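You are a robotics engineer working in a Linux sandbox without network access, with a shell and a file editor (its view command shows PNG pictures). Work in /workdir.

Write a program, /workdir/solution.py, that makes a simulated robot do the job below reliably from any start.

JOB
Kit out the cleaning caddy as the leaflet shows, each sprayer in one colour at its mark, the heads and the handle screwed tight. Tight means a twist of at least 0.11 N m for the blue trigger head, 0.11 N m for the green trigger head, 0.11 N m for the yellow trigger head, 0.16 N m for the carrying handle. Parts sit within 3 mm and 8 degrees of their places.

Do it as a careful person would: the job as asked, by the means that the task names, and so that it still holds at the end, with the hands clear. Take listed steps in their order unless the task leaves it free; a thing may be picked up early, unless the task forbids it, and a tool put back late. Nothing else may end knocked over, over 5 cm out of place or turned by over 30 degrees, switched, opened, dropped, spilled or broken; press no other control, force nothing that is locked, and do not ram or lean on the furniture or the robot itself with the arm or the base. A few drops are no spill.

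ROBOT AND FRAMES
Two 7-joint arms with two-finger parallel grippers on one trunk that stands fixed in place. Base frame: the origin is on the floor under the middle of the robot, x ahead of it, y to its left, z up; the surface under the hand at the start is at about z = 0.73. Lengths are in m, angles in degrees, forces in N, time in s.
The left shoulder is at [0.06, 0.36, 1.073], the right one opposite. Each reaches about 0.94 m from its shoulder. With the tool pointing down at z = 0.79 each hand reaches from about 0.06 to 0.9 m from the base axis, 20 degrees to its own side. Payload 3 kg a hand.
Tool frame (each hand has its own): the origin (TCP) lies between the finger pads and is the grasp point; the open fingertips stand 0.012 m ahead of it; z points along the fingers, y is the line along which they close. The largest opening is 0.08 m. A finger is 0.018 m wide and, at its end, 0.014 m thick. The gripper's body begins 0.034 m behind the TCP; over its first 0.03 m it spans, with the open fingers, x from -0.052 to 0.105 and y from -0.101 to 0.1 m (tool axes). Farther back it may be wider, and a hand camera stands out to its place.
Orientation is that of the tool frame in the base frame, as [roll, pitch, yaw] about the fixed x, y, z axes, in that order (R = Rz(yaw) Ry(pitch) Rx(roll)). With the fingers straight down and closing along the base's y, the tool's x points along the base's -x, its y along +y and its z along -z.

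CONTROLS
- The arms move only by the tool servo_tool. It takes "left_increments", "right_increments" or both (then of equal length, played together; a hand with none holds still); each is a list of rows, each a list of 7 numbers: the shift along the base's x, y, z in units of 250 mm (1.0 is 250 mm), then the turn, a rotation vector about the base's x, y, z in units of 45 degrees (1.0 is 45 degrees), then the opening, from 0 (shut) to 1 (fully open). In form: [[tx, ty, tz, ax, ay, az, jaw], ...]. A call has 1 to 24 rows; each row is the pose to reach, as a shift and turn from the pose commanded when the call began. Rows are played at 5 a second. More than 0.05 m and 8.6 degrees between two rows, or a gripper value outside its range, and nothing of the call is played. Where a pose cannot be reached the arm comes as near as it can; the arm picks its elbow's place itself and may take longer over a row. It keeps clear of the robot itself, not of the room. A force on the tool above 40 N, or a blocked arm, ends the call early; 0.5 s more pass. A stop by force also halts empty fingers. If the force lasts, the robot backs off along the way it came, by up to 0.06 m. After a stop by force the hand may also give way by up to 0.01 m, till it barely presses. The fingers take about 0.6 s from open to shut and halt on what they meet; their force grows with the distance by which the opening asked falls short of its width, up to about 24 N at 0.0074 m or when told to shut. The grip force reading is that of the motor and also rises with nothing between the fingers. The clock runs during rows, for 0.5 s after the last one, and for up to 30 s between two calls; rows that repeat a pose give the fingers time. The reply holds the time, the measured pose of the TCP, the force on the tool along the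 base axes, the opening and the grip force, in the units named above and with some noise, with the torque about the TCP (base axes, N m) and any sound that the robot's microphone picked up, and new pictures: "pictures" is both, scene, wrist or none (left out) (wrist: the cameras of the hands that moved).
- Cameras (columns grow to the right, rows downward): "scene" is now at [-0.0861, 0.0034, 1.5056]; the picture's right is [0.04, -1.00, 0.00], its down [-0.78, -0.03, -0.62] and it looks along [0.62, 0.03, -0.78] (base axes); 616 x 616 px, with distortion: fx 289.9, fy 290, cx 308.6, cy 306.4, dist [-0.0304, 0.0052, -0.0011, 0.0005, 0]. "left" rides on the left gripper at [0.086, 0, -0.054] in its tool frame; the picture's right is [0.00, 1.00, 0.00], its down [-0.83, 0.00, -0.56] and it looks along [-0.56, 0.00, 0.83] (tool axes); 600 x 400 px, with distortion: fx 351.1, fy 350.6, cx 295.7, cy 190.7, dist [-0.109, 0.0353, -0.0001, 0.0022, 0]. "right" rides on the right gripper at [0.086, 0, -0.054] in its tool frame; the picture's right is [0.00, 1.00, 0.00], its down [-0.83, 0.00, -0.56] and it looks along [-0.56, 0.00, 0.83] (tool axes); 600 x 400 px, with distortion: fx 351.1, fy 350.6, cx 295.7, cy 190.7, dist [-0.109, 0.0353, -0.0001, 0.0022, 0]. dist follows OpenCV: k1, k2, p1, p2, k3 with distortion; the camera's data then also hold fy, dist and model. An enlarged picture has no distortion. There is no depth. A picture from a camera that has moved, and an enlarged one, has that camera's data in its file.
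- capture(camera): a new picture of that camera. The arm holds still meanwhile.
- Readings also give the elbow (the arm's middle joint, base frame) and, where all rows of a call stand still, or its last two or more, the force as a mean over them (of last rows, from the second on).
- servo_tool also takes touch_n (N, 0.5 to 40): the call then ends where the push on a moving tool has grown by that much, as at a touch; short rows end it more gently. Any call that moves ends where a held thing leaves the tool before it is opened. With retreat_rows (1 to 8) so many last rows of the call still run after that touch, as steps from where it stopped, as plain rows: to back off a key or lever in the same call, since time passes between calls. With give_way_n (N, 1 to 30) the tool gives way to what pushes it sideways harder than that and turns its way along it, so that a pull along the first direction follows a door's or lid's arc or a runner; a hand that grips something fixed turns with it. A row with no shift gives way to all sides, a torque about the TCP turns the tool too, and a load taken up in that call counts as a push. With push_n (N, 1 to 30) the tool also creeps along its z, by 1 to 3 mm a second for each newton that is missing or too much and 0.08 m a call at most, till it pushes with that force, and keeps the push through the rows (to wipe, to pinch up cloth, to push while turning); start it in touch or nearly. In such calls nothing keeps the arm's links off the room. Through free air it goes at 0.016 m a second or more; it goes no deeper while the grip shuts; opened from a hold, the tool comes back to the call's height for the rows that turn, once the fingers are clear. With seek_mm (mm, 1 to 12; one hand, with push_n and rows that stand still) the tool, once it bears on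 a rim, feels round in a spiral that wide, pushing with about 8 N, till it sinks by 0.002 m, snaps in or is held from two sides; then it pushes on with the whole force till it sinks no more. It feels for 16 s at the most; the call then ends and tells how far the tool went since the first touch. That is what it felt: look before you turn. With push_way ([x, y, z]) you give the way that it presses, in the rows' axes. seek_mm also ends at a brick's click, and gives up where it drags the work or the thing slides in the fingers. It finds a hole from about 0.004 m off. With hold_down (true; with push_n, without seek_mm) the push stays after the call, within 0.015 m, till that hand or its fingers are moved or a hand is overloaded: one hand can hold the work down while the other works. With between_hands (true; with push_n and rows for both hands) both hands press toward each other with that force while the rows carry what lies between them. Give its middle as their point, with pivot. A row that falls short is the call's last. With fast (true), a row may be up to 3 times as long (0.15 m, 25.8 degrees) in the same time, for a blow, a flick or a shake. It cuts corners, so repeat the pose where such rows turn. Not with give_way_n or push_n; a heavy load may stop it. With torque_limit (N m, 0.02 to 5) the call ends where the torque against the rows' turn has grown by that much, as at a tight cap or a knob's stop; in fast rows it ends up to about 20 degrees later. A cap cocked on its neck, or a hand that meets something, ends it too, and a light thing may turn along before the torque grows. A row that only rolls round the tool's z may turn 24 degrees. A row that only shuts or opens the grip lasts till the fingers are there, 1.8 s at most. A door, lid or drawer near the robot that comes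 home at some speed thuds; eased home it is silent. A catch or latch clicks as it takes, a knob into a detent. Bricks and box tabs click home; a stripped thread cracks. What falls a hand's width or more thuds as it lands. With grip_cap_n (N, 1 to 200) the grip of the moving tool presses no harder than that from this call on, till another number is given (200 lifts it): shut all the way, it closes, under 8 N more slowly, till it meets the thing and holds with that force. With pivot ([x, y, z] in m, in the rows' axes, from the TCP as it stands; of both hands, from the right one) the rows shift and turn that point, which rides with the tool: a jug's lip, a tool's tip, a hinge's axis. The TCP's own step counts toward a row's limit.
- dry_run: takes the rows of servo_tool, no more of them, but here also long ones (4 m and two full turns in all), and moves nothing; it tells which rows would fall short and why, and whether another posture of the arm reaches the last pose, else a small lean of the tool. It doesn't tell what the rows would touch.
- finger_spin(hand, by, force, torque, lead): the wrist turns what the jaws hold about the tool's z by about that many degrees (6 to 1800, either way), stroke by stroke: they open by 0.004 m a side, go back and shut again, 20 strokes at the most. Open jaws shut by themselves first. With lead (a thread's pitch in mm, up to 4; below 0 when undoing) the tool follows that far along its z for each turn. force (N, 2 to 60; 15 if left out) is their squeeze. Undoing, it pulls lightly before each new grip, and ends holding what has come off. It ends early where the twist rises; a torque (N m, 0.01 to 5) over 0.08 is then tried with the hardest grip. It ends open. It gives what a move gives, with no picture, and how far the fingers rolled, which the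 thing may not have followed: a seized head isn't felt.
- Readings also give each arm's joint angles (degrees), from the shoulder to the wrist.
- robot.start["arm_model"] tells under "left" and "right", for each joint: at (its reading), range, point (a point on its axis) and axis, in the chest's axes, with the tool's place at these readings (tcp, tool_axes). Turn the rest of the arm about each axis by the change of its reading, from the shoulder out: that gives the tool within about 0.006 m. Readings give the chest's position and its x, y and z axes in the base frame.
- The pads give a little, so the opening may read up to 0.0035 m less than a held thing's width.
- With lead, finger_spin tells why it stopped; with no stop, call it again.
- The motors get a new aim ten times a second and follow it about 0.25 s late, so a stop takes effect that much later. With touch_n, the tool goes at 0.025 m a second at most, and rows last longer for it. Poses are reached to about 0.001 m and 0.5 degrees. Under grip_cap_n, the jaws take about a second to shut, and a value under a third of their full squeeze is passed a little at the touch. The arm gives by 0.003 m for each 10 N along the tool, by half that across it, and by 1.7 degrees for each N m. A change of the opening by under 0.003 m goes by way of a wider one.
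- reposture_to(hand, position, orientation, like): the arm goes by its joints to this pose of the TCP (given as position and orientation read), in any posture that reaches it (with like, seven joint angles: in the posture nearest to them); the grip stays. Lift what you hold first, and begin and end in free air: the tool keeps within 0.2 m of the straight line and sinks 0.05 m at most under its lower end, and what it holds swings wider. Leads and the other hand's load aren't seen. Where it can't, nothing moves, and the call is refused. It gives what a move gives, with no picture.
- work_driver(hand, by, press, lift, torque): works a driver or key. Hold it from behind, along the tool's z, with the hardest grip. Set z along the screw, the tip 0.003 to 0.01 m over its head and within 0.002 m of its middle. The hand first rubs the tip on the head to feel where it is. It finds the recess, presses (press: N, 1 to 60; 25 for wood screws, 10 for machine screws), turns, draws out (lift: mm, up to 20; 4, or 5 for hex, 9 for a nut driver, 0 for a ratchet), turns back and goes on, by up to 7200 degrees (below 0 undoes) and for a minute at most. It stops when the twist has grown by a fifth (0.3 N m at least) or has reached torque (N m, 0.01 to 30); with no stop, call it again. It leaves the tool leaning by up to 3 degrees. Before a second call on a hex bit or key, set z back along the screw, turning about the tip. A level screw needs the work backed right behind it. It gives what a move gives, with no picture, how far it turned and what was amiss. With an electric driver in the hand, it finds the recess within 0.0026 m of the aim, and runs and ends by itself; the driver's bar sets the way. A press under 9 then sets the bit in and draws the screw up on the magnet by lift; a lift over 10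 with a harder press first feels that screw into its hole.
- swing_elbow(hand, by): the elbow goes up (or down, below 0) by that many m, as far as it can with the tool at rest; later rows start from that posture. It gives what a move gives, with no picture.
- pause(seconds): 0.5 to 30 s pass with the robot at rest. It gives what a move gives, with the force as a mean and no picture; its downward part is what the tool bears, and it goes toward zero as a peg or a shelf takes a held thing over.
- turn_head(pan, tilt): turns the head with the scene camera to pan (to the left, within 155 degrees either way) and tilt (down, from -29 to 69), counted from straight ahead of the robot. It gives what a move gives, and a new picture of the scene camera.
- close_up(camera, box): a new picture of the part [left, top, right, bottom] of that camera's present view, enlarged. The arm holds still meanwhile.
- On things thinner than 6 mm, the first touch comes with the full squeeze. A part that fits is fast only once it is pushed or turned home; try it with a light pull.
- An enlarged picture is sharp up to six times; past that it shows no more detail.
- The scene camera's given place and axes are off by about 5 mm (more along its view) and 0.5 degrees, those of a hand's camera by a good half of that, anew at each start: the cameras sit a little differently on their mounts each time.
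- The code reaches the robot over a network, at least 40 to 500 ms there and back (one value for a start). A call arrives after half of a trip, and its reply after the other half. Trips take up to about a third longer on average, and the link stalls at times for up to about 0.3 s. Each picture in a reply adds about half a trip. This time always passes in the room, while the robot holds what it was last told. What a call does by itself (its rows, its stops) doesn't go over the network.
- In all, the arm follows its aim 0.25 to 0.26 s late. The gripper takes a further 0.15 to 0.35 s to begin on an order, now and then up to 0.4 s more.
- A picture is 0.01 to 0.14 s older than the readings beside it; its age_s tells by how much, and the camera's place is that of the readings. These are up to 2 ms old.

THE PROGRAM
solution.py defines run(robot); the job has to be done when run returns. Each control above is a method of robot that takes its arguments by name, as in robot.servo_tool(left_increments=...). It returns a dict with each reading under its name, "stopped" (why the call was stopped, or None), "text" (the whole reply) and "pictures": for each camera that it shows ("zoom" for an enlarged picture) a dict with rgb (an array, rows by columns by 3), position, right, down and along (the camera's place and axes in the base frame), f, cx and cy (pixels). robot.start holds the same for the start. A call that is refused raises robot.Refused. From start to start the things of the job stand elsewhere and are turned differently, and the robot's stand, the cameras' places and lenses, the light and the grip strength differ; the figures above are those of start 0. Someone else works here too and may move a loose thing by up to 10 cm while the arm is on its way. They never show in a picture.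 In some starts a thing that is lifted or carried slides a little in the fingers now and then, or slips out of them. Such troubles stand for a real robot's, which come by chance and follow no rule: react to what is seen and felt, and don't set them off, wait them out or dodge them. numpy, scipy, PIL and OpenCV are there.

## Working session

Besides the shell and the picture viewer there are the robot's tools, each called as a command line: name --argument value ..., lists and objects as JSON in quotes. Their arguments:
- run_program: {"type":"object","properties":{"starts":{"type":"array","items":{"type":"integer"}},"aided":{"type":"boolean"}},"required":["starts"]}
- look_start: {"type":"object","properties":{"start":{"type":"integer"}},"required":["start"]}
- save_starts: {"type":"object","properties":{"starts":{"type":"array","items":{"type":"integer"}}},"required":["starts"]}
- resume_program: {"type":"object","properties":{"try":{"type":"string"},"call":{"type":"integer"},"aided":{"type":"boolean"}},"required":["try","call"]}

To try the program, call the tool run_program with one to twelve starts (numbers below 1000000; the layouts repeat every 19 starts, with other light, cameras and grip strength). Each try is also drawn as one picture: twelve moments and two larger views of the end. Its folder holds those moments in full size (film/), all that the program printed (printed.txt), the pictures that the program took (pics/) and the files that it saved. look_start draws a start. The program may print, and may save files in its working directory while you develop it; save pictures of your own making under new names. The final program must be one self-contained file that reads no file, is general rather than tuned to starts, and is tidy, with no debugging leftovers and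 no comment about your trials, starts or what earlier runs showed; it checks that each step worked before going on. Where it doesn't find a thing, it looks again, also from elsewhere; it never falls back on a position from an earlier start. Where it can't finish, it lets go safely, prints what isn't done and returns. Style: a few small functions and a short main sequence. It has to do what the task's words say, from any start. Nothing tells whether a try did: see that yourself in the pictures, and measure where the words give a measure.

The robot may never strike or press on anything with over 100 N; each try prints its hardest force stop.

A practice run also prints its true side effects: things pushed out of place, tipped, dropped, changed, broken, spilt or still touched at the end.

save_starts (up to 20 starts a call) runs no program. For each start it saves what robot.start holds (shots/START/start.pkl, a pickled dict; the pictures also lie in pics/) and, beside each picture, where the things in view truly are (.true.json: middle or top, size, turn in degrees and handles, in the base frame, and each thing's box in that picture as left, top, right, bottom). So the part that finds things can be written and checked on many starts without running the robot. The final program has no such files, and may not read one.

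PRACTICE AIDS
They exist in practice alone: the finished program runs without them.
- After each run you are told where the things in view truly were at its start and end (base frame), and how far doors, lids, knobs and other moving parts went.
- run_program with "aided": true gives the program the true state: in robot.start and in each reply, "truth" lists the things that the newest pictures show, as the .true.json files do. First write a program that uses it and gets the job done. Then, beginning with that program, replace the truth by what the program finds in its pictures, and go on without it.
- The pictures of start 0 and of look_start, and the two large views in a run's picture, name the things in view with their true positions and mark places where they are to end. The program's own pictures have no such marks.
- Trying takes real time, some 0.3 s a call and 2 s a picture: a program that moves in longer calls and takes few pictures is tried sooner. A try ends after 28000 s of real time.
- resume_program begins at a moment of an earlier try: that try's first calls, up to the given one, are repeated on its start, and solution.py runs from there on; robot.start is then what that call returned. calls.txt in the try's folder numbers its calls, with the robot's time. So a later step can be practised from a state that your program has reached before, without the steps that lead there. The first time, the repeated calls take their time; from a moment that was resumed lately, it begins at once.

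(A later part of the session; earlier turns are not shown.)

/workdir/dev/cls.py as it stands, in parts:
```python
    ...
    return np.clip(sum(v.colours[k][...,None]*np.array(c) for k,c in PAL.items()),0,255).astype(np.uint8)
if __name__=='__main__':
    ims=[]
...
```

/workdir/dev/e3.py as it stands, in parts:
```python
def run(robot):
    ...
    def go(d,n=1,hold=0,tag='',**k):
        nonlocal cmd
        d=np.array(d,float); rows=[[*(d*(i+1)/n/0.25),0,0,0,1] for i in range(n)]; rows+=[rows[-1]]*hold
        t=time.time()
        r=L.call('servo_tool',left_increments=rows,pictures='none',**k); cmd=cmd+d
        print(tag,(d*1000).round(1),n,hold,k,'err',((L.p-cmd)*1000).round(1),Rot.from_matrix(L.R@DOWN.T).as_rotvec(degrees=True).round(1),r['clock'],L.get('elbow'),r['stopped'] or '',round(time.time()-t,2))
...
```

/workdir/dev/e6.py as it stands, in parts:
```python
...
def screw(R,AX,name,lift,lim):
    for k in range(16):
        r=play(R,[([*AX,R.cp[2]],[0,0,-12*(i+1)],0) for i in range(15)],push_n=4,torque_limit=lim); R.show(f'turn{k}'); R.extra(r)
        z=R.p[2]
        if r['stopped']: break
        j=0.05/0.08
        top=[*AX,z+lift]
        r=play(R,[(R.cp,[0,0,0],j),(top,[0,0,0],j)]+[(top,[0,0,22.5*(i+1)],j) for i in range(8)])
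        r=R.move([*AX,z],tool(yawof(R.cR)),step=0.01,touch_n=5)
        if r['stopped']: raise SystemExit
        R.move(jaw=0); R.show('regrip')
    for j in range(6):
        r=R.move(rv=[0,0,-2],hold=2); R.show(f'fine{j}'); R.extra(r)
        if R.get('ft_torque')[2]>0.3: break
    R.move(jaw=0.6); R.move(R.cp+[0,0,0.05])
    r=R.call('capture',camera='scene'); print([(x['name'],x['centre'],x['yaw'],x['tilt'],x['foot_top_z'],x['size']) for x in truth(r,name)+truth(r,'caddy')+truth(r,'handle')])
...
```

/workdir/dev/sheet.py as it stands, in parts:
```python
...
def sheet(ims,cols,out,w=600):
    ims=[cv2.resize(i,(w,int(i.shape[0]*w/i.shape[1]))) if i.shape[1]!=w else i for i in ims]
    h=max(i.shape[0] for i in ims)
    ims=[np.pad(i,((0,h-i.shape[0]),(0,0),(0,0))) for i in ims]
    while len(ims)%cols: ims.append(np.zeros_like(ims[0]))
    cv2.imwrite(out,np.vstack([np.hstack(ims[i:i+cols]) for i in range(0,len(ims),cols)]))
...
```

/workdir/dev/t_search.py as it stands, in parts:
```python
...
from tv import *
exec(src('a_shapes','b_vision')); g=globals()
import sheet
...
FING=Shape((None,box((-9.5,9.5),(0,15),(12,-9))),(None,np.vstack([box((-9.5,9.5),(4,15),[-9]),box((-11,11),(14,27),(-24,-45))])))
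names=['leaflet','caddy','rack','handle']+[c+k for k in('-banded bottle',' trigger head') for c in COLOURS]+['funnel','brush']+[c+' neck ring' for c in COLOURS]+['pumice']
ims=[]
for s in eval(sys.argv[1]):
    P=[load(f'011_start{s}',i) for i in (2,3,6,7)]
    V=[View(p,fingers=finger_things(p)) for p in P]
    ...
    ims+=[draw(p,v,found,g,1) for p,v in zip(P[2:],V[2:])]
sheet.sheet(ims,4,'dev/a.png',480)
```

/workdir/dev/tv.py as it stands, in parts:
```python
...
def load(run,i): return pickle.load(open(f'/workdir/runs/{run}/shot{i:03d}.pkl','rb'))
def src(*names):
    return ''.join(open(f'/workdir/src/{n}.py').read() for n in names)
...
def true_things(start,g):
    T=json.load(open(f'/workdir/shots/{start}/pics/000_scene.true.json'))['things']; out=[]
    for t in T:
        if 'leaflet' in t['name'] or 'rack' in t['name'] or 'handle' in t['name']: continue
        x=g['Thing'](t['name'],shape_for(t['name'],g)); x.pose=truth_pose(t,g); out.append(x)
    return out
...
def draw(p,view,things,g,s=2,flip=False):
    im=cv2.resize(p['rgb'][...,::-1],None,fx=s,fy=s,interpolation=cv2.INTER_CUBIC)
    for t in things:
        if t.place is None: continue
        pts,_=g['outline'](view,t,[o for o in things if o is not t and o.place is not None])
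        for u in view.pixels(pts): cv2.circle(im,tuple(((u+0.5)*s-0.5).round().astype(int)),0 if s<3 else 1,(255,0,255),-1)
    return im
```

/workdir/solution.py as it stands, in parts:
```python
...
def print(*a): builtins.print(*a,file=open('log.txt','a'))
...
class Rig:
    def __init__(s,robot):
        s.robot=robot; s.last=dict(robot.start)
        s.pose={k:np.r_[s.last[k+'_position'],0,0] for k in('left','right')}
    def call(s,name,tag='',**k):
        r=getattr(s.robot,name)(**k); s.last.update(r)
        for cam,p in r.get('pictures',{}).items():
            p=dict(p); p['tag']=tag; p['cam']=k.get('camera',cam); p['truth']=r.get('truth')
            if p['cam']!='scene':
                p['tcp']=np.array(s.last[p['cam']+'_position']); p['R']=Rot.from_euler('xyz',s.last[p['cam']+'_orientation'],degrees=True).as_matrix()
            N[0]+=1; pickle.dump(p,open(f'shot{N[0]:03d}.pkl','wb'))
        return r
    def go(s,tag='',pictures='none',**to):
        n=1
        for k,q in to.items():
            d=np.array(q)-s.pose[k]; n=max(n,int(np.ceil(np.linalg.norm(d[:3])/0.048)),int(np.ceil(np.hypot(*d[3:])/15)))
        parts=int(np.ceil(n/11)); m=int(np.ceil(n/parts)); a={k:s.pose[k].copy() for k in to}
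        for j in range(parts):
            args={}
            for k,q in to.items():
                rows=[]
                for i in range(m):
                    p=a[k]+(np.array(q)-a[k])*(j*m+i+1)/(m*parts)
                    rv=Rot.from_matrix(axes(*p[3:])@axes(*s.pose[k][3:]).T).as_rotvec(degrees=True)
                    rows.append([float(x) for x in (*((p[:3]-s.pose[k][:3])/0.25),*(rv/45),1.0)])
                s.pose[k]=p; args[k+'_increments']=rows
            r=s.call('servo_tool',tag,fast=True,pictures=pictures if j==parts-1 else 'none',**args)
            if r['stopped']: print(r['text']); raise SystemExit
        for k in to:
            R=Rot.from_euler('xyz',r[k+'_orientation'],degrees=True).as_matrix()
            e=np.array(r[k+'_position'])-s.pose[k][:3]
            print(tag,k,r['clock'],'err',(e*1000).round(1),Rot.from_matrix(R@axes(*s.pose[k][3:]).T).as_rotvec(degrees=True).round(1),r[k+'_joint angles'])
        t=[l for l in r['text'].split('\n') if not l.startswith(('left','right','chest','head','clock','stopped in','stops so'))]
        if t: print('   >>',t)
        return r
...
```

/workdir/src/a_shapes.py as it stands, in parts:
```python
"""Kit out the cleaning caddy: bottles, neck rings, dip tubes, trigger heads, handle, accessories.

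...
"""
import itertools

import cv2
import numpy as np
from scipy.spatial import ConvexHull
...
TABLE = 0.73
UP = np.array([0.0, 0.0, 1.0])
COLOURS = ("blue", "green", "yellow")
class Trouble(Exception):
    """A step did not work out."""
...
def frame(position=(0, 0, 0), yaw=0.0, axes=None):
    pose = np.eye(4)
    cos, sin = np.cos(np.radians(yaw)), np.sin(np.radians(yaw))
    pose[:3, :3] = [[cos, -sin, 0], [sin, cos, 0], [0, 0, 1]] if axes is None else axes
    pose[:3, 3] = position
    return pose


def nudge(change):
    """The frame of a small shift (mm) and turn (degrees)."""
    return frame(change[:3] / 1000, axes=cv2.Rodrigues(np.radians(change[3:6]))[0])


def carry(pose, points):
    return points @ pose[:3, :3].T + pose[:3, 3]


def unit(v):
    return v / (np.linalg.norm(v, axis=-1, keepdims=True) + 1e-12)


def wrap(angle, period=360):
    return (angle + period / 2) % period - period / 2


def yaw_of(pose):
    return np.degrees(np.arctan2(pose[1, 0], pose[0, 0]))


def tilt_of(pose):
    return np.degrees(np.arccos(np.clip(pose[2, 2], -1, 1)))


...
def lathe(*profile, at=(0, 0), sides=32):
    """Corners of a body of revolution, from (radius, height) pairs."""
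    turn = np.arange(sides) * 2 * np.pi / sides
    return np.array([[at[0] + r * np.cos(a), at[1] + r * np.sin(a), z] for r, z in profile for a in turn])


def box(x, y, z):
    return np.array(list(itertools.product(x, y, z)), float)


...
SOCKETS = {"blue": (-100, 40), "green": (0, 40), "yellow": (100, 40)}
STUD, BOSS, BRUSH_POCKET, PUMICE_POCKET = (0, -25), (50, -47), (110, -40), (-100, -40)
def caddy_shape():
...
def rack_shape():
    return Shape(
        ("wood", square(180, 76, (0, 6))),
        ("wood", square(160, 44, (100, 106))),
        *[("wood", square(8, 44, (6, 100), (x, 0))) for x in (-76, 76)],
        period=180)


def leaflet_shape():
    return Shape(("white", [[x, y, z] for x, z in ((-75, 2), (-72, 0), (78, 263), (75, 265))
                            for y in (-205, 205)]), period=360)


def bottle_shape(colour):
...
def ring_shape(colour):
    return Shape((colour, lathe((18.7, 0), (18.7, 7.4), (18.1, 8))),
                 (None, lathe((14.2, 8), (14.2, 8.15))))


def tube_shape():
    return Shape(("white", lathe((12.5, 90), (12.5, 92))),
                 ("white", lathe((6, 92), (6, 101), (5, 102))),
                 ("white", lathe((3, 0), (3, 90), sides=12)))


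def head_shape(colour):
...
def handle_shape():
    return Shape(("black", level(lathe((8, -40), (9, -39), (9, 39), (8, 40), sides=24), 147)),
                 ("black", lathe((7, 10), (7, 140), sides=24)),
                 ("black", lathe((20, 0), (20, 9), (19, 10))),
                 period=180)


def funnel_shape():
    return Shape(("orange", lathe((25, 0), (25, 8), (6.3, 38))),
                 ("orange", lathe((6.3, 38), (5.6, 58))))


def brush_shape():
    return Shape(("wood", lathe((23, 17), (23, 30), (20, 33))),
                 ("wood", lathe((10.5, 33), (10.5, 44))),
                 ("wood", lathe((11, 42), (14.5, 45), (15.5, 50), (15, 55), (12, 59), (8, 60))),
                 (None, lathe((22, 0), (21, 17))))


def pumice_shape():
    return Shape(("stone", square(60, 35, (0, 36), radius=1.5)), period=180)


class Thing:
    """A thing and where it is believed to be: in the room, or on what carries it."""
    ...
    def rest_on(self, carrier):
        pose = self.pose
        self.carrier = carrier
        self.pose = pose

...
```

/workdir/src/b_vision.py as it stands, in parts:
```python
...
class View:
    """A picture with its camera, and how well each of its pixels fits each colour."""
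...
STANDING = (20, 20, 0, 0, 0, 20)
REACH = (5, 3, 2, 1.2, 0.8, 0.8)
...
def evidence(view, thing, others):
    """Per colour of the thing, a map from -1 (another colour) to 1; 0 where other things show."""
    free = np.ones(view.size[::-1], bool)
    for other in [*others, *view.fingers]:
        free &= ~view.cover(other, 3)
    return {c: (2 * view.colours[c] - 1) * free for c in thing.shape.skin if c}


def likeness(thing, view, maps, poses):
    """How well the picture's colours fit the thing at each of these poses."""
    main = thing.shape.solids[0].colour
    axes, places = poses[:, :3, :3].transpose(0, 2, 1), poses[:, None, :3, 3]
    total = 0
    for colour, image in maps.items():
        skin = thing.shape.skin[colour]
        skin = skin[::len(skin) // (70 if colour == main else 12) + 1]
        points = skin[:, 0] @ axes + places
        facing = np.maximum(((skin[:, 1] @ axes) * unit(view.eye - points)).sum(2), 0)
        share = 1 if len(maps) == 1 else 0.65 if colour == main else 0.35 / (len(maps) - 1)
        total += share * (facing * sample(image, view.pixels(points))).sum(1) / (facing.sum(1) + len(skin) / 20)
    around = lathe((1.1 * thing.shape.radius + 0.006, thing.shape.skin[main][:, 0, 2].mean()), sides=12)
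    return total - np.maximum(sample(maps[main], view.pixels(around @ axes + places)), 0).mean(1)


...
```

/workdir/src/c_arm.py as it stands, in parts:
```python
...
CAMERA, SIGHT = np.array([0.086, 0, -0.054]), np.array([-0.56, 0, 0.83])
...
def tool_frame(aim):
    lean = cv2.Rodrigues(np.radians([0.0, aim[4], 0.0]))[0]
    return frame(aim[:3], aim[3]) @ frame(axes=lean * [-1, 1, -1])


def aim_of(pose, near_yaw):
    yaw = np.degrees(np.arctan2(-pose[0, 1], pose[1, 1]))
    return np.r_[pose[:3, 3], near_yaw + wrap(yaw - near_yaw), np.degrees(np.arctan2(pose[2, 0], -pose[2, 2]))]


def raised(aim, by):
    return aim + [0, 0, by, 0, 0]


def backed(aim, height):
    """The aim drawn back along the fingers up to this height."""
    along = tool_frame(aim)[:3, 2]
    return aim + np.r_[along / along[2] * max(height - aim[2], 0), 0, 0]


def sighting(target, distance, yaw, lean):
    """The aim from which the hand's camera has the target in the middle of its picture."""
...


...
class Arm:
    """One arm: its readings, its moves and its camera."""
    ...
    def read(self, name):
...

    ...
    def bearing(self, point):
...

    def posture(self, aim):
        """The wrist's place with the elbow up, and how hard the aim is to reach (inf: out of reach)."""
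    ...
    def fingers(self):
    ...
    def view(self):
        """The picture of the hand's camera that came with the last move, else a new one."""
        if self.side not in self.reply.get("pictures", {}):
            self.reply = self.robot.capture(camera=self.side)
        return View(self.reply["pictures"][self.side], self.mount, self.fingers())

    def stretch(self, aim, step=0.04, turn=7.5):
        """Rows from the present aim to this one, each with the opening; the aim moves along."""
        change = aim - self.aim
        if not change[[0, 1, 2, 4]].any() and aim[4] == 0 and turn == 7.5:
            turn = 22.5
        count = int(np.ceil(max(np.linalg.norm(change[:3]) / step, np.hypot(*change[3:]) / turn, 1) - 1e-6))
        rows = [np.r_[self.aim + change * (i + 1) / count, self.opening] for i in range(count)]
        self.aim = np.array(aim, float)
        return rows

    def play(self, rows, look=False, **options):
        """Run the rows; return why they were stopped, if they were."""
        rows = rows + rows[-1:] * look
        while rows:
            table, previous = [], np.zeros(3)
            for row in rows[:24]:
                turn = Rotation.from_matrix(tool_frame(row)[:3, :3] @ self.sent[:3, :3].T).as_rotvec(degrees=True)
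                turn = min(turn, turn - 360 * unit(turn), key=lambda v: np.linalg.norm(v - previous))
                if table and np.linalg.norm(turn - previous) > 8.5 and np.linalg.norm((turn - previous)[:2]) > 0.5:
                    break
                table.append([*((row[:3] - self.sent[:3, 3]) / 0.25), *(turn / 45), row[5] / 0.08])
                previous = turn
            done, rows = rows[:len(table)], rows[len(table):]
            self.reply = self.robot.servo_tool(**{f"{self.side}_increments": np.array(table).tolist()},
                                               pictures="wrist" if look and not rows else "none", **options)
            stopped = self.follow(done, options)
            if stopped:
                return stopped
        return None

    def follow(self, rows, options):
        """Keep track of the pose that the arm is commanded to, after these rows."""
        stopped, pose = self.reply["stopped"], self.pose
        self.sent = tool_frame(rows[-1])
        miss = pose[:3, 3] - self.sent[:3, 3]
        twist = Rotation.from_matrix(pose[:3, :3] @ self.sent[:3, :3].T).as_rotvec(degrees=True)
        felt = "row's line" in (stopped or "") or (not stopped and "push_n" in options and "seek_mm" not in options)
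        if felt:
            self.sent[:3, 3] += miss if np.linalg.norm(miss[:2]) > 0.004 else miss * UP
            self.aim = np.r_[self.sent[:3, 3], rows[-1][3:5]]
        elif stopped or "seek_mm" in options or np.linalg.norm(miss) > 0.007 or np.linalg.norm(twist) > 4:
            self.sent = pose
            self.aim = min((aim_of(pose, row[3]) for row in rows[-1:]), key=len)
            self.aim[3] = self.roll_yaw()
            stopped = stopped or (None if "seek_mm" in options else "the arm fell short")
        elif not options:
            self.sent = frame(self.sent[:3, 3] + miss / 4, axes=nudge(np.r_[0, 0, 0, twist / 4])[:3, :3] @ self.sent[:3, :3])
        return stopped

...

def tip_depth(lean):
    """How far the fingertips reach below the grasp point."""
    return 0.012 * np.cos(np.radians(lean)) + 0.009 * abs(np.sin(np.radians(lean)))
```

```bash
cd /workdir && python3 - <<'E'
s=open('src/c_arm.py').read()
a=s.index('    def stretch('); b=s.index('def tip_depth')
s=s[:a]+'''    def stretch(self, aim, step=0.04, turn=7.5):
        """Rows (aims with the opening) from the present aim to this one, which becomes the present."""
        change = aim - self.aim
        count = int(np.ceil(max(np.linalg.norm(change[:3]) / step, np.hypot(*change[3:]) / turn, 1) - 1e-6))
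        rows = [np.r_[self.aim + change * (i + 1) / count, self.opening] for i in range(count)]
        self.aim = np.array(aim, float)
        return rows

    def rest(self, opening=None):
        """A row that stands still, and one that then sets the opening."""
        rows = self.stretch(self.aim)
        if opening is not None:
            self.opening = opening
            rows += self.stretch(self.aim)
        return rows

    def play(self, rows, look=False, **options):
        """Run the rows, in as many calls as it takes; return why they were stopped, if they were."""
        rows = rows + rows[-1:] * look
        while rows:
            table, previous = [], np.zeros(3)
            for row in rows[:24]:
                turn = Rotation.from_matrix(tool_frame(row)[:3, :3] @ self.sent[:3, :3].T).as_rotvec(degrees=True)
                turn = min(turn, turn - 360 * unit(turn), key=lambda v: np.linalg.norm(v - previous))
                if table and np.linalg.norm(turn - previous) > 8.5 and abs(row[4] - rows[0][4]) > 0:
                    break
                table.append([*((row[:3] - self.sent[:3, 3]) / 0.25), *(turn / 45), row[5] / 0.08])
                previous = turn
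            last, rows = rows[len(table) - 1], rows[len(table):]
            self.reply = self.robot.servo_tool(**{f"{self.side}_increments": np.array(table).tolist()},
                                               pictures="wrist" if look and not rows else "none", **options)
            stopped = self.follow(last, options, at_rest=not rows)
            if stopped:
                return stopped
        return None

    def follow(self, last, options, at_rest):
        """Keep track of the pose that the arm is commanded to after a call that was to end at last."""
        stopped, pose, sent = self.reply["stopped"], self.pose, tool_frame(last)
        miss = pose[:3, 3] - sent[:3, 3]
        twist = Rotation.from_matrix(pose[:3, :3] @ sent[:3, :3].T).as_rotvec(degrees=True)
        if stopped and "row's line" in stopped:
            way = unit(sent[:3, 3] - self.sent[:3, 3])
            sent[:3, 3] += way * (miss @ way)
        elif not stopped and "push_n" in options and "seek_mm" not in options:
            sent[2, 3] = pose[2, 3] - 0.0003 * self.read("force")[2]
        elif stopped or "seek_mm" in options or np.linalg.norm(miss) > 0.008 or np.linalg.norm(twist) > 4:
            roll = self.read("joint angles")[6] * self.outwards
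            self.sent, self.aim = pose, aim_of(pose, roll + self.bearing(pose[:3, 3]))
            return stopped or "the arm fell short"
        elif at_rest and self.aim[2] > TABLE + 0.2:
            self.sent = frame(sent[:3, 3] + miss / 4, axes=nudge(np.r_[0, 0, 0, twist / 4])[:3, :3] @ sent[:3, :3])
            return None
        self.sent = sent
        if at_rest or stopped:
            self.aim = np.r_[sent[:3, 3], last[3:5]]
        return stopped

    def move(self, *aims, look=False, step=0.04, **options):
        rows = []
        for aim in aims:
            if np.abs(aim - self.aim).max() > 1e-5:
                rows += rows[-1:] + self.stretch(aim, step)
        return self.play(rows or self.rest(), look, **options)


'''+s[b:]
open('src/c_arm.py','w').write(s)
E
cat > src/d_cell.py <<'E'


# ---------------------------------------------------------------- the work place

class Part(Thing):
    """A thing to be mounted on base, with its foot at seat (mm, in the base's frame).

    grip is the height (mm) at which it is grasped, widths its width (mm) there for each yaw of the
    hand that suits it (None: any), and depth how far (mm) it slides in or on.
    """

    def __init__(self, name, shape, grip, widths, base, seat, depth, thread=None):
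        super().__init__(name, shape)
        self.grip, self.widths, self.depth = grip / 1000, widths, depth / 1000
        self.base, self.seat, self.thread = base, np.array(seat) / 1000, thread

    def width(self, yaw):
        """The width between fingers that are turned by yaw against the part."""
        return self.widths[None if None in self.widths else round(yaw / 90) % 2 * 90] / 1000

    def grasp(self, pose, yaw, lean):
        return np.r_[carry(pose, self.grip * UP) + (tip_depth(lean) - tip_depth(0)) * UP, yaw, lean]


Thread = namedtuple("Thread", "turn travel twist")  # degrees and m until it is tight; N m to apply
Plan = namedtuple("Plan", "cost arm pick_yaw place_yaw lean")
WHOLE_TABLE = ((0.16, 1.1), (-0.72, 0.72))
LEANS = (0, 12, -12, 24, -24, 34, -34, 44)


class Cell:
    """The two arms and what is known of the things on the table."""

    def __init__(self, robot):
        self.robot, self.arms = robot, [Arm(robot, "left"), Arm(robot, "right")]
        self.leaflet, self.rack = Thing("leaflet", leaflet_shape()), Thing("rack", rack_shape())
        self.caddy = caddy = Thing("caddy", caddy_shape())
        bottles = [Part(f"{c} bottle", bottle_shape(c), 95, {None: 26}, caddy, (*SOCKETS[c], 8), 22) for c in COLOURS]
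        pairs = list(zip(COLOURS, bottles))
        rings = [Part(f"{c} neck ring", ring_shape(c), 14, {None: 36}, b, (0, 0, 78), 26) for c, b in pairs]
        self.tubes = [Part(f"dip tube of the {c} bottle", tube_shape(), 105.5, {None: 11}, b, (0, 0, 14), 90)
                      for c, b in pairs]
        heads = [Part(f"{c} trigger head", head_shape(c), 44, {0: 20}, b, (0, 0, 90), 14, Thread(735, 0.005, 0.22))
                 for c, b in pairs]
        handle = Part("handle", handle_shape(), 148, {0: 17}, caddy, (*STUD, 30), 12, Thread(1435, 0.005, 0.28))
        brush = Part("brush", brush_shape(), 52, {None: 30}, caddy, (*BRUSH_POCKET, 8), 22)
        pumice = Part("pumice", pumice_shape(), 35.5, {0: 34, 90: 59}, caddy, (*PUMICE_POCKET, 8), 22)
        funnel = Part("funnel", funnel_shape(), 52, {None: 11}, caddy, (*BOSS, 30), 8)
        self.steps = [bottles, rings, self.tubes, heads, [handle], [brush, pumice, funnel]]
        self.loose = [self.leaflet, caddy, self.rack, handle, *heads, *bottles, funnel, brush, *rings, pumice]
        self.trunk = np.vstack([lathe(*[(0.11, z) for z in np.arange(0.74, 1.2, 0.02)], at=arm.shoulder)
                                for arm in self.arms])

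    def others(self, *leave_out):
        return [t for t in self.loose + self.tubes if t.place is not None and t not in leave_out]

    def cloud(self, *leave_out):
        return np.vstack([self.trunk] + [carry(t.pose, t.shape.cloud) for t in self.others(*leave_out)])

    def goal(self, part):
        """Where the part is to be let down; a screwed one then still has its thread to go."""
        turn, travel = part.thread[:2] if part.thread else (0, 0)
        return frame(carry(part.base.pose, part.seat) + travel * UP, yaw_of(self.caddy.pose) + turn)

    # ------------------------------------------------------------ getting about

    def route(self, arm, goal):
        """Waypoints to the goal: back along the fingers, across at a clear height, and in again."""
        cloud, held = self.cloud(arm.held), arm.held
        hang = 0.015 if held is None else max(held.grip, 0.015)

        def clear(aim):
            gap = arm.gaps(aim, 0.08 if held is None else 0.04, cloud).min()
            return min(gap, 1 if held is None else part_gap(held, tool_frame(aim) @ held.place, cloud)) > 0.02

        for height in np.arange(TABLE + 0.125 + hang, 1.2, 0.02):
            start, end = backed(arm.aim, height), backed(goal, height)
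            count = int(max(np.linalg.norm((end - start)[:3]) / 0.025, abs(end[3] - start[3]) / 12)) + 2
            if all(clear(aim) for aim in np.linspace(start, end, count)):
                break
        return [start, end, goal]

    def travel(self, arm, goal, *first, look=False):
        """Take the arm to the goal by way of first, with the other arm out of the way."""
        for other in self.arms:
            if other is not arm and other.aim[1] * other.outwards < 0.42:
                other.move(*self.route(other, self.parking(other)))
        here = arm.aim
        arm.aim = first[-1] if first else here
        waypoints, arm.aim = self.route(arm, goal), here
        stopped = arm.move(*first, *waypoints, look=look)
        if stopped:
            raise Trouble(stopped)

    @staticmethod
    def parking(arm):
        return np.array([0.48, 0.52 * arm.outwards, 1.1, -60 * arm.outwards, 0])

    # ------------------------------------------------------------ finding things

    def glance(self, arm, aim):
        arm.opening = arm.opening if arm.held else 0.08
        self.travel(arm, aim, look=True)
        return arm.view()

    def recognise(self, thing, views, area=WHOLE_TABLE):
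        """Seek a thing on the table in these views; where it isn't seen, nothing changes."""
        before, others = (thing.carrier, thing.place), self.others(thing)
        if search(thing, views, others, area) > 0.3 and fit(thing, views, others, reach=(12, 8, 5, 3, 2)) > 0.3:
            return True
        thing.carrier, thing.place = before
        return False

    def calibrate(self, arm, views):
        """Find how the hand's camera sits on its mount, from pictures of the caddy taken all round it."""
        middle = carry(self.caddy.pose, 0.03 * UP)
        for yaw, distance, lean in ((85, 0.31, 0), (0, 0.29, 20), (-85, 0.31, 0)):
            aim = sighting(middle, distance, arm.bearing(middle) - yaw * arm.outwards * -1, lean)
            while arm.gaps(aim, 0.08, self.cloud()).min() < 0.03:
                aim = raised(aim, 0.02)
            views.append(self.glance(arm, aim))
        slack = (10, 10, 0, 0, 0, 2, 3, 3, 3, 0.4, 0.4, 0.4, 0.3)
        if fit(self.caddy, views, self.others(self.caddy), slack, reach=(8, 6, 4, 3, 2, 1.5, 1, 1)) < 0.3:
            raise Trouble("the caddy is not seen clearly")
        arm.mount = views[0].mount

    def overview(self):
        """Two enlarged pictures of the table from the scene camera, set right by the caddy."""
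        whole, views = View(self.robot.start["pictures"]["scene"]), []
        hands = [finger for arm in self.arms for finger in arm.fingers()]
        for y in ((-0.08, 0.62), (-0.62, 0.08)):
            pixels = whole.pixels(np.vstack([box([0.22], y, [TABLE]), box([0.95], y, [TABLE + 0.2])]))
            limits = np.clip([pixels.min(0), pixels.max(0)], 0, whole.size - 1).astype(int)
            reply = self.robot.close_up(camera="scene", box=limits.ravel().tolist())
            views.append(View(reply["pictures"]["zoom"], fingers=hands))
        return views

    def survey(self):
        """Look over the table with all three cameras, calibrate them, and find every thing."""
        seen = {arm: [self.glance(arm, aim) for aim in lookouts(arm)[:3]] for arm in self.arms}
        scene = self.overview()
        views = scene + [view for arm in self.arms for view in seen[arm]]
        for thing in (self.leaflet, self.caddy):
            if not self.recognise(thing, views):
                self.find(thing)
        for arm in self.arms[::-1]:
            self.calibrate(arm, seen[arm])
            views += seen[arm][3:]
        fit(self.caddy, scene, [], (0, 0, 0, 0, 0, 0, 4, 4, 6, 0.5, 0.5, 0.5, 0), reach=(20, 15, 10, 6, 4, 3))
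        for thing in self.loose[2:]:
            self.recognise(thing, views)
        for thing in self.loose[2:]:
            if thing.place is None:
                self.find(thing)
        for tube, x in zip(self.tubes, (-0.05, 0, 0.05)):
            tube.carrier, tube.place = self.rack, frame((x, 0, 0.016))

    def find(self, thing):
        """Look for a thing from one place after another, the nearest to where it was last seen first."""
        spots = [(arm, aim) for arm in self.arms for aim in lookouts(arm)]
        if thing.place is not None:
            spots.sort(key=lambda spot: np.linalg.norm(sighted(spot[1]) - thing.pose[:3, 3]))
        views = []
        for arm, aim in spots:
            views.append(self.glance(arm, aim))
            if self.recognise(thing, views):
                return
        raise Trouble(f"the {thing.name} is nowhere to be seen")

    def spot(self, thing, view):
        """Measure a thing in a close view, and seek it anew where it is no longer in its place."""
        before, others = thing.place, self.others(thing)
        slack = STANDING if thing.carrier is None else (3, 3, 2, 2, 2, 3)
        if fit(thing, [view], others, slack) > 0.45 and self.shows(thing, view) > 0:
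            return True
        thing.place = before
        near = thing.pose[:2, 3:] + [-0.15, 0.15]
        return thing.carrier is None and self.recognise(thing, [view], near) and fit(thing, [view], others) > 0.45

    def shows(self, thing, view):
        """From -1 to 1: how well the colours in the view bear out that the thing is in its place."""
        maps = evidence(view, thing, [t for t in self.others(thing) if t is not thing.carrier])
        return likeness(thing, view, maps, thing.pose[None], halo=False)[0]


def lookouts(arm):
    """Aims from which the hand's camera sees a good part of the table."""
    spots = [(0.42, 0.26, 0, 24), (0.74, 0.26, 0, 6), (0.5, 0.33, -60, 0), (0.4, 0.05, -50, 10), (0.4, 0.42, 50, 10),
             (0.68, 0.1, -80, 10), (0.68, 0.4, 70, 10), (0.3, 0.2, 0, 40)]
    return [sighting(np.array([x, y * arm.outwards, TABLE]), 0.48, yaw * arm.outwards, lean) for x, y, yaw, lean in spots]


def sighted(aim):
    return carry(tool_frame(aim), CAMERA + 0.48 * SIGHT)


def part_gap(part, pose, cloud):
    local = carry(np.linalg.inv(pose), cloud[np.linalg.norm(cloud - pose[:3, 3], axis=1) < 0.22])
    return min(s.distance(local).min(initial=1) for s in part.shape.solids)
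E
cat > src/e_work.py <<'E'


# ---------------------------------------------------------------- choosing a grasp

def strain(cell, arm, part, pose, yaw, lean, clouds, rise):
    """How awkward it is to hold the part at pose in this way and to lift it away (inf: impossible)."""
    grasp = part.grasp(pose, yaw, lean)
    free = raised(grasp, rise)
    path = [grasp, free, backed(free, free[2] + 0.04), backed(free, TABLE + 0.16 + part.grip)]
    cost = max(arm.posture(aim)[1] for aim in path)
    if cost == np.inf:
        return cost
    opening = part.width(yaw - yaw_of(pose)) + 0.016
    gaps = np.min([arm.gaps(aim, opening, clouds[0]) for aim in path[:2]], axis=0)
    if lean:
        grip = np.linalg.inv(tool_frame(grasp)) @ pose
        gaps = np.r_[gaps, min(part_gap(part, tool_frame(aim) @ grip, clouds[1])
                               for aim in np.linspace(free, path[3], 7)[1:])]
    return np.inf if gaps.min() < 0.004 else cost + np.sum(np.maximum(2.2 - gaps / 0.01, 0) ** 2)


def plan_move(cell, part, goal, leans=LEANS):
    """The easiest way to take the part from where it is to the goal, or None."""
    best, clouds = Plan(np.inf, *[None] * 4), [cell.cloud(part)] * 2
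    turn, period = yaw_of(goal) - yaw_of(part.pose), part.shape.period or 15
    holds = range(0, 360, 15) if None in part.widths else [y + half for y in part.widths for half in (0, 180)]
    for lean, arm in itertools.product(leans, cell.arms):
        base = (abs(lean) / 14) ** 1.5 + (0 if arm.aim[1] * arm.outwards < 0.42 else 0.7)
        if base >= best.cost:
            continue
        taking = lru_cache(None)(lambda yaw: strain(cell, arm, part, part.pose, yaw, lean, clouds, lift_of(part)))
        putting = lru_cache(None)(lambda yaw: strain(cell, arm, part, goal, yaw, lean, clouds, part.depth + 0.006))
        for pick_yaw in [wrap(yaw_of(part.pose) + hold) + lap for hold in holds for lap in (-360, 0, 360)]:
            if abs(pick_yaw) > 270 or base + taking(pick_yaw) >= best.cost:
                continue
            for place_yaw in np.arange(wrap(pick_yaw + turn, period) - 360, 360, period).round(6):
                cost = base + taking(pick_yaw) + (abs(place_yaw - pick_yaw) + abs(pick_yaw - arm.aim[3])) / 200
                if cost < best.cost and cost + putting(place_yaw) < best.cost:
                    best = Plan(cost + putting(place_yaw), arm, pick_yaw, place_yaw, lean)
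    return best if best.arm else None


def lift_of(part):
    """How far the part has to rise straight up to come free."""
    return 0.012 if part.carrier is None else part.depth + 0.008


# ---------------------------------------------------------------- picking and placing

def take(cell, part, plan):
    """Grasp the part. Return False where it has moved, so that the grasp must be planned anew."""
    arm, planned = plan.arm, part.pose
    hold = plan.pick_yaw - yaw_of(planned)
    width = part.width(hold)

    def grasp():
        turn = wrap(yaw_of(part.pose) - yaw_of(planned)) if part.shape.period else 0
        return part.grasp(part.pose, plan.pick_yaw + turn, plan.lean)

    def hover():
        return backed(grasp(), grasp()[2] + 0.04)

    def stays(within):
        was, view = grasp(), arm.view()
        if part.carrier is cell.rack and not cell.spot(cell.rack, view) or not cell.spot(part, view):
            return None
        return np.linalg.norm((grasp() - was)[:3]) < within and abs(grasp()[3] - was[3]) < 12

    arm.opening = min(width + 0.016, 0.08)
    cell.travel(arm, hover(), look=True)
    there = stays(0.008)
    if there:
        touched = arm.move(hover(), grasp(), step=0.005, touch_n=6, look=True)
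        there = not (touched and arm.aim[2] > grasp()[2] + 0.003) and stays(0.003)
        if not there:
            arm.move(backed(arm.aim, arm.aim[2] + 0.04))
    if there is None:
        cell.find(part.carrier if part.carrier is cell.rack else part)
    if not there:
        return False
    arm.play(arm.rest(0.0))
    if abs(arm.read("opening") - width) > 0.004:
        let_go(arm, width)
        return False
    part.rest_on(arm)
    part.place[1, 3] -= carry(part.place, part.grip * UP)[1]
    arm.held = part
    return True


def let_go(arm, width, look=False):
    """Open the fingers and draw them back."""
    clear = raised(arm.aim, 0.005)
    rows = arm.rest(min(width + 0.014, 0.08)) + arm.stretch(clear) + arm.stretch(backed(clear, clear[2] + 0.04), 0.02)
    arm.held = None
    arm.play(rows, look)


def holding(arm, part, goal, yaw):
    """The aim, near this yaw, at which the held part is at the goal."""
    near = tool_frame(np.r_[arm.aim[:3], yaw, arm.aim[4]]) @ part.place
    period = part.shape.period
    spin = yaw_of(near) + (wrap(yaw_of(goal) - yaw_of(near), period) if period else 0)
    aim = aim_of(frame(goal[:3, 3], spin) @ np.linalg.inv(part.place), yaw)
    aim[:3] += goal[:3, 3] - (tool_frame(aim) @ part.place)[:3, 3]
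    return aim


def check_grip(cell, arm, part, view):
    """Measure how the part sits in the fingers, where it may have slid."""
    before = part.place
    for reach in (REACH, (12, 8) + REACH):
        part.place = before
        if fit(part, [view], cell.others(part), (3, 0.3, 4, 0.3, 4, 0.5), arm.pose, reach) > 0.45:
            return
    part.place = before


def line_up(cell, arm, part, yaw):
    """Bring the part's foot just over its place, by what the camera shows of both."""
    for _ in range(3):
        view = arm.view()
        if not cell.spot(cell.caddy, view):
            raise Trouble("the caddy has moved")
        if part.base is not cell.caddy:
            fit(part.base, [view], cell.others(part.base), (1, 1, 0, 0, 0, 0), reach=REACH[1:])
        check_grip(cell, arm, part, view)
        goal = cell.goal(part)
        aim = raised(holding(arm, part, goal, yaw), part.depth + 0.006)
        rough = np.linalg.norm((aim - arm.aim)[:3]) > 0.003 or np.abs(aim - arm.aim)[3:].max() > 2
        arm.move(aim, step=0.01, look=rough)
        if not rough:
            break
    miss = (goal - part.pose)[:2, 3]
    return np.r_[np.clip(miss, -0.0015, 0.0015) * 0.7, 0, 0, 0]


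def insert(cell, arm, part, yaw):
    """Let the part down until it bears; feel for the way in where it bears too early."""
    def height():
        return (part.pose - cell.goal(part))[2, 3]

    for _ in range(3):
        trim = line_up(cell, arm, part, yaw)
        above = arm.aim
        if part.depth > 0.05:
            arm.move(raised(arm.aim + trim, -0.016), step=0.005, touch_n=3) or arm.move(raised(arm.aim, 0.01 - height()), step=0.02)
            trim = 0
        if arm.reply["stopped"] is None or "row's line" not in arm.reply["stopped"]:
            arm.move(arm.aim + trim, raised(arm.aim + trim, -height() - 0.002), step=0.005, touch_n=4)
        if height() > 0.003:
            arm.play(arm.rest() * 2, push_n=6, seek_mm=3, push_way=[0, 0, -1])
        if abs(arm.read("opening")) < 0.003:
            raise Trouble("the held thing left the tool")
        if height() < 0.003:
            return
        arm.move(raised(arm.aim, above[2] - arm.aim[2]), look=True)
    raise Trouble(f"the {part.name} does not go in")


def screw(cell, arm, part):
    """Turn the part down its thread, half a turn to a stroke, until it is tight."""
    thread, axis, width = part.thread, cell.goal(part)[:3, 3], float(arm.read("opening"))
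    lowest = arm.bearing(axis) + arm.roll_range[0] + 30
    turned, stopped = 0, None
    while turned < thread.turn + 400:
        start = arm.aim.copy()
        quick = max(lowest, min(start[3], start[3] + turned - thread.turn + 40))
        for yaw, pace in ((quick, 15), (lowest, 4 if turned < thread.turn + 60 else 8)):
            if yaw < arm.aim[3] - 0.5 and not stopped:
                rows = arm.rest() + arm.stretch(np.r_[arm.aim[:3], yaw, 0], turn=pace)
                stopped = arm.play(rows, push_n=4, torque_limit=0.12)
        turned += start[3] - arm.aim[3]
        if stopped:
            break
        sunk = thread.travel * min(turned / thread.turn, 1)
        again = np.r_[axis + (part.grip - sunk) * UP, arm.aim[3] + 180, 0]
        rows = arm.rest(width + 0.028) + arm.stretch(np.r_[again[:3] + 0.03 * UP, arm.aim[3], 0]) + arm.rest()
        rows += arm.stretch(raised(again, 0.03), turn=22.5) + arm.rest() + arm.stretch(again, 0.015) + arm.rest(0.0)
        if arm.play(rows) or abs(arm.read("opening") - width) > 0.003:
            raise Trouble(f"the {part.name} could not be grasped again")
    twists = [0]
    while stopped and len(twists) < 12 and min(twists[-2:]) < thread.twist and twists[-1] < thread.twist + 0.1:
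        arm.play(arm.stretch(np.r_[arm.aim[:3], arm.aim[3] - 2.5, 0]) + arm.rest())
        twists.append(arm.read("ft_torque")[2])
    note("screwed", part.name, turned, twists)
    return max(twists) >= thread.twist and turned > 0.6 * thread.turn


def settle(cell, arm, part):
    """Let go of the part and measure whether it sits in its place."""
    part.rest_on(part.base)
    yaw = yaw_of(part.pose)
    seat = frame(carry(part.base.pose, part.seat), yaw)
    part.pose = seat
    let_go(arm, float(arm.read("opening")), look=True)
    view = arm.view()
    cell.spot(cell.caddy, view)
    seat = part.pose
    quality = fit(part, [view], cell.others(part), (3, 3, 3, 3, 3, 10))
    off = (part.pose - seat)[:3, 3]
    note("settled", part.name, quality, off * 1000, tilt_of(part.pose), wrap(yaw_of(part.pose) - yaw_of(cell.caddy.pose)))
    if quality < 0.35 or np.linalg.norm(off) > 0.0045 or tilt_of(part.pose) > 6:
        return False
    part.pose = frame(seat[:3, 3], yaw_of(part.pose))
    fit(part, [view], cell.others(part), (1, 1, 0, 0, 0, 3), reach=REACH[2:])
    return True


def mount(cell, part):
    """Fetch a part and fit it, trying again when something goes amiss."""
    for _ in range(5):
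        plan = plan_move(cell, part, cell.goal(part), (0,) if part.thread else LEANS)
        note("plan", part.name, plan and (plan.arm.side, plan.cost, plan[2:]))
        if plan is None:
            raise Trouble(f"no grasp suits the {part.name}")
        arm, lift = plan.arm, lift_of(part)
        if not take(cell, part, plan):
            continue
        over = raised(holding(arm, part, cell.goal(part), plan.place_yaw), part.depth + 0.006)
        cell.travel(arm, over, raised(arm.aim, lift), look=True)
        insert(cell, arm, part, plan.place_yaw)
        tight = screw(cell, arm, part) if part.thread else True
        if settle(cell, arm, part) and tight:
            return
        raise Trouble(f"the {part.name} is not seated")
    raise Trouble(f"the {part.name} could not be fitted")


def run(robot):
    cell = Cell(robot)
    todo = [part for step in cell.steps for part in step]
    try:
        cell.survey()
        while todo:
            mount(cell, todo[0])
            todo.pop(0)
    except Trouble as trouble:
        print(f"Stopped: {trouble}. Not done: {', '.join(part.name for part in todo)}.")
        return
    for arm in cell.arms:
        arm.move(*cell.route(arm, cell.parking(arm)))
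E
python3 - <<'E'
s=open('/workdir/src/a_shapes.py').read()
s=s.replace("import itertools\n","import itertools\nfrom collections import namedtuple\nfrom functools import lru_cache\n")
open('/workdir/src/a_shapes.py','w').write(s)
s=open('/workdir/src/b_vision.py').read()
s=s.replace("def likeness(thing, view, maps, poses):","def likeness(thing, view, maps, poses, halo=True):").replace("return total - np.maximum(","return total - halo * np.maximum(")
open('/workdir/src/b_vision.py','w').write(s)
s=open('/workdir/src/d_cell.py').read()
s=s.replace("arm.bearing(middle) - yaw * arm.outwards * -1","arm.bearing(middle) - yaw * arm.outwards")
open('/workdir/src/d_cell.py','w').write(s)
E
cat > src/z_debug.py <<'E'


# ======== development only
import pickle, time, traceback
np.set_printoptions(precision=2, suppress=True, linewidth=200)
_S = dict(n=0, clock=0, truth={})
def _fmt(a):
    if isinstance(a, (float, np.floating)): return f"{a:.2f}"
    if isinstance(a, (tuple, list)): return "(" + " ".join(_fmt(x) for x in a) + ")"
    return str(a)
def note(*a):
    with open("log.txt", "a") as f: f.write(f"[{_S['n']} {_S['clock']:.0f}] " + " ".join(_fmt(x) for x in a) + "\n")
def _err(thing):
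    key = thing.name.replace(" bottle", "-banded bottle") if "tube" not in thing.name else "dip tube"
    T = [t for t in _S["truth"].get("now", []) if key in t["name"]]
    if not T: return ""
    mid = (thing.shape.corners.max(0) + thing.shape.corners.min(0)) / 2
    if "caddy" in key: mid[2] = 0.021
    c = carry(thing.pose, mid); t = min(T, key=lambda t: np.linalg.norm(c - t["centre"]))
    y = wrap(yaw_of(thing.pose) - t["yaw"], thing.shape.period) if thing.shape.period else 0
    return f"ERR {((c - t['centre']) * 1000).round(1)} yaw {y:.1f} tilt {tilt_of(thing.pose):.1f}/{t['tilt']}"
_fit, _search, _run, _shows = fit, search, run, Cell.shows
def fit(thing, views, others, slack=STANDING, about=None, reach=REACH):
    a = thing.pose; q = _fit(thing, views, others, slack, about, reach)
    note("  fit", thing.name, len(views), "q", q, "d", ((thing.pose - a)[:3, 3] * 1000).round(1), _err(thing), views[0].mount if len(slack) > 6 else "")
    with open("fits.pkl", "ab") as f:
        pickle.dump(dict(n=_S["n"], name=thing.name, start=a, end=thing.pose, slack=slack, about=about, reach=reach, q=q, views=[(v.call, v.mount, [x.pose for x in v.fingers]) for v in views], others=[(o.name, o.pose) for o in others]), f)
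    return q
def search(thing, views, others, area, *a):
    s = _search(thing, views, others, area, *a); note("  search", thing.name, len(views), s); return s
def _shows2(self, thing, view):
    s = _shows(self, thing, view); note("  shows", thing.name, s); return s
Cell.shows = _shows2
_vinit = View.__init__
def _vinit2(self, picture, *a, **k):
    _vinit(self, picture, *a, **k); self.call = picture.get("call", 0)
View.__init__ = _vinit2
class _Spy:
    def __init__(s, robot):
        s.robot, s.start, s.Refused = robot, robot.start, robot.Refused
        pickle.dump(dict(robot.start), open("call0000.pkl", "wb"))
    def __getattr__(s, name):
        def call(**k):
            r = getattr(s.robot, name)(**k); _S["n"] += 1; _S["clock"] = r.get("clock", _S["clock"])
            if r.get("truth"): _S["truth"]["now"] = r["truth"]
            side = "left" if "left_increments" in k else "right" if "right_increments" in k else None
            for p in r.get("pictures", {}).values(): p["call"] = _S["n"]
            keep = dict(r); keep["args"] = (name, k)
            keep["pictures"] = {c: {**p, "rgb": cv2.imencode(".png", p["rgb"])[1]} for c, p in r.get("pictures", {}).items()}
            pickle.dump(keep, open(f"call{_S['n']:04d}.pkl", "wb"))
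            if side:
                extra = [l for l in r["text"].split("\n") if not l.startswith(("left", "right", "chest", "head", "clock", "stopped in", "stops so"))]
                note(side[0].upper(), len(k[side + "_increments"]), {a: b for a, b in k.items() if a in ("touch_n", "push_n", "seek_mm")} or "", "p", r[side + "_position"], "o", r[side + "_orientation"], "F", r[side + "_force"], "Tz", r[side + "_ft_torque"][2], "w", f'{r[side + "_opening"]*1000:.1f}', "q", [int(x) for x in r[side + "_joint angles"]], (r["stopped"] or "")[15:80], extra or "")
            return r
        return call
_fmt0 = _fmt
def _fmt(a):
    if isinstance(a, list) and len(a) == 3 and all(isinstance(x, float) for x in a): return str(a).replace(" ", "")
    return _fmt0(a)
def run(robot):
    t = time.process_time()
    try: _run(_Spy(robot))
    except Exception: note(traceback.format_exc()); print(traceback.format_exc()[-600:])
    note("cpu", time.process_time() - t)
E
cat > build.sh <<'E'
#!/bin/bash
cd /workdir
cat src/a_shapes.py src/b_vision.py src/c_arm.py src/d_cell.py src/e_work.py src/z_debug.py > solution.py
E
chmod +x build.sh; ./build.sh
cat > dev/t_plan.py <<'E'
# offline: plan all moves in every layout, from true places
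import sys; sys.path.insert(0,'dev')
from tv import *
exec(src('a_shapes','b_vision','c_arm','d_cell','e_work')); g=globals()
import os
class Fake:
    def __init__(s,st): s.start=st
def make(s):
    st=pickle.load(open(f'shots/{s}/start.pkl','rb')); cell=Cell(Fake(st))
    T=true_things(s,g)
    for sib in (s+19,s+38):
        if os.path.exists(f'shots/{sib}'): T+=[t for t in true_things(sib,g) if 'tube' not in t.name]
    for t in cell.loose:
        m=[x for x in T if t.name.replace(' bottle','-banded bottle') in x.name]
        if m: t.pose=m[0].pose
    tubes=[t for t in T if 'tube' in t.name]
    cell.rack.pose=frame(np.r_[np.mean([t.pose[:2,3] for t in tubes],0),TABLE],yaw_of(tubes[0].pose))
    for tube,x in zip(cell.tubes,(-0.05,0,0.05)): tube.carrier,tube.place=cell.rack,frame((x,0,0.016))
    return st,cell
if __name__=='__main__':
  ims=[]; X={}
  for s in range(19):
    st,cell=make(s)
    V=[View(st['pictures']['scene'])]
    if s<12: V+=[View(load(f'011_start{s}',i)) for i in (4,5)]
    out=[]
    for t in (cell.leaflet,cell.steps[4][0]):
        o=[x for x in cell.others(t)]
        sc=search(t,V,o,WHOLE_TABLE); q=fit(t,V,o,reach=(20,12,8,5,3)); out.append((t.name,round(sc,2),round(q,2),t.pose[:2,3],round(yaw_of(t.pose))))
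        X[s,t.name]=t.pose
    print(s,out,[t.name for t in cell.loose if t.place is None])
    ims.append(draw(st['pictures']['scene'],V[0],[cell.leaflet,cell.steps[4][0]],g,1)[100:380,150:470])
  pickle.dump(X,open('dev/extra.pkl','wb'))
  import sheet; sheet.sheet(ims,5,'dev/a.png',380)
E
python3 dev/t_plan.py
```

```text
Traceback (most recent call last):
  File "/workdir/dev/t_plan.py", line 29, in <module>
    sc=search(t,V,o,WHOLE_TABLE); q=fit(t,V,o,reach=(20,12,8,5,3)); out.append((t.name,round(sc,2),round(q,2),t.pose[:2,3],round(yaw_of(t.pose))))
  File "<string>", line 483, in search
  File "<string>", line 478, in best
  File "<string>", line 442, in likeness
  File "<string>", line 268, in sample
cv2.error: OpenCV(4.12.0) /io/opencv/modules/imgproc/src/imgwarp.cpp:1713: error: (-215:Assertion failed) dst.cols < SHRT_MAX && dst.rows < SHRT_MAX && src.cols < SHRT_MAX && src.rows < SHRT_MAX in function 'remap'
```

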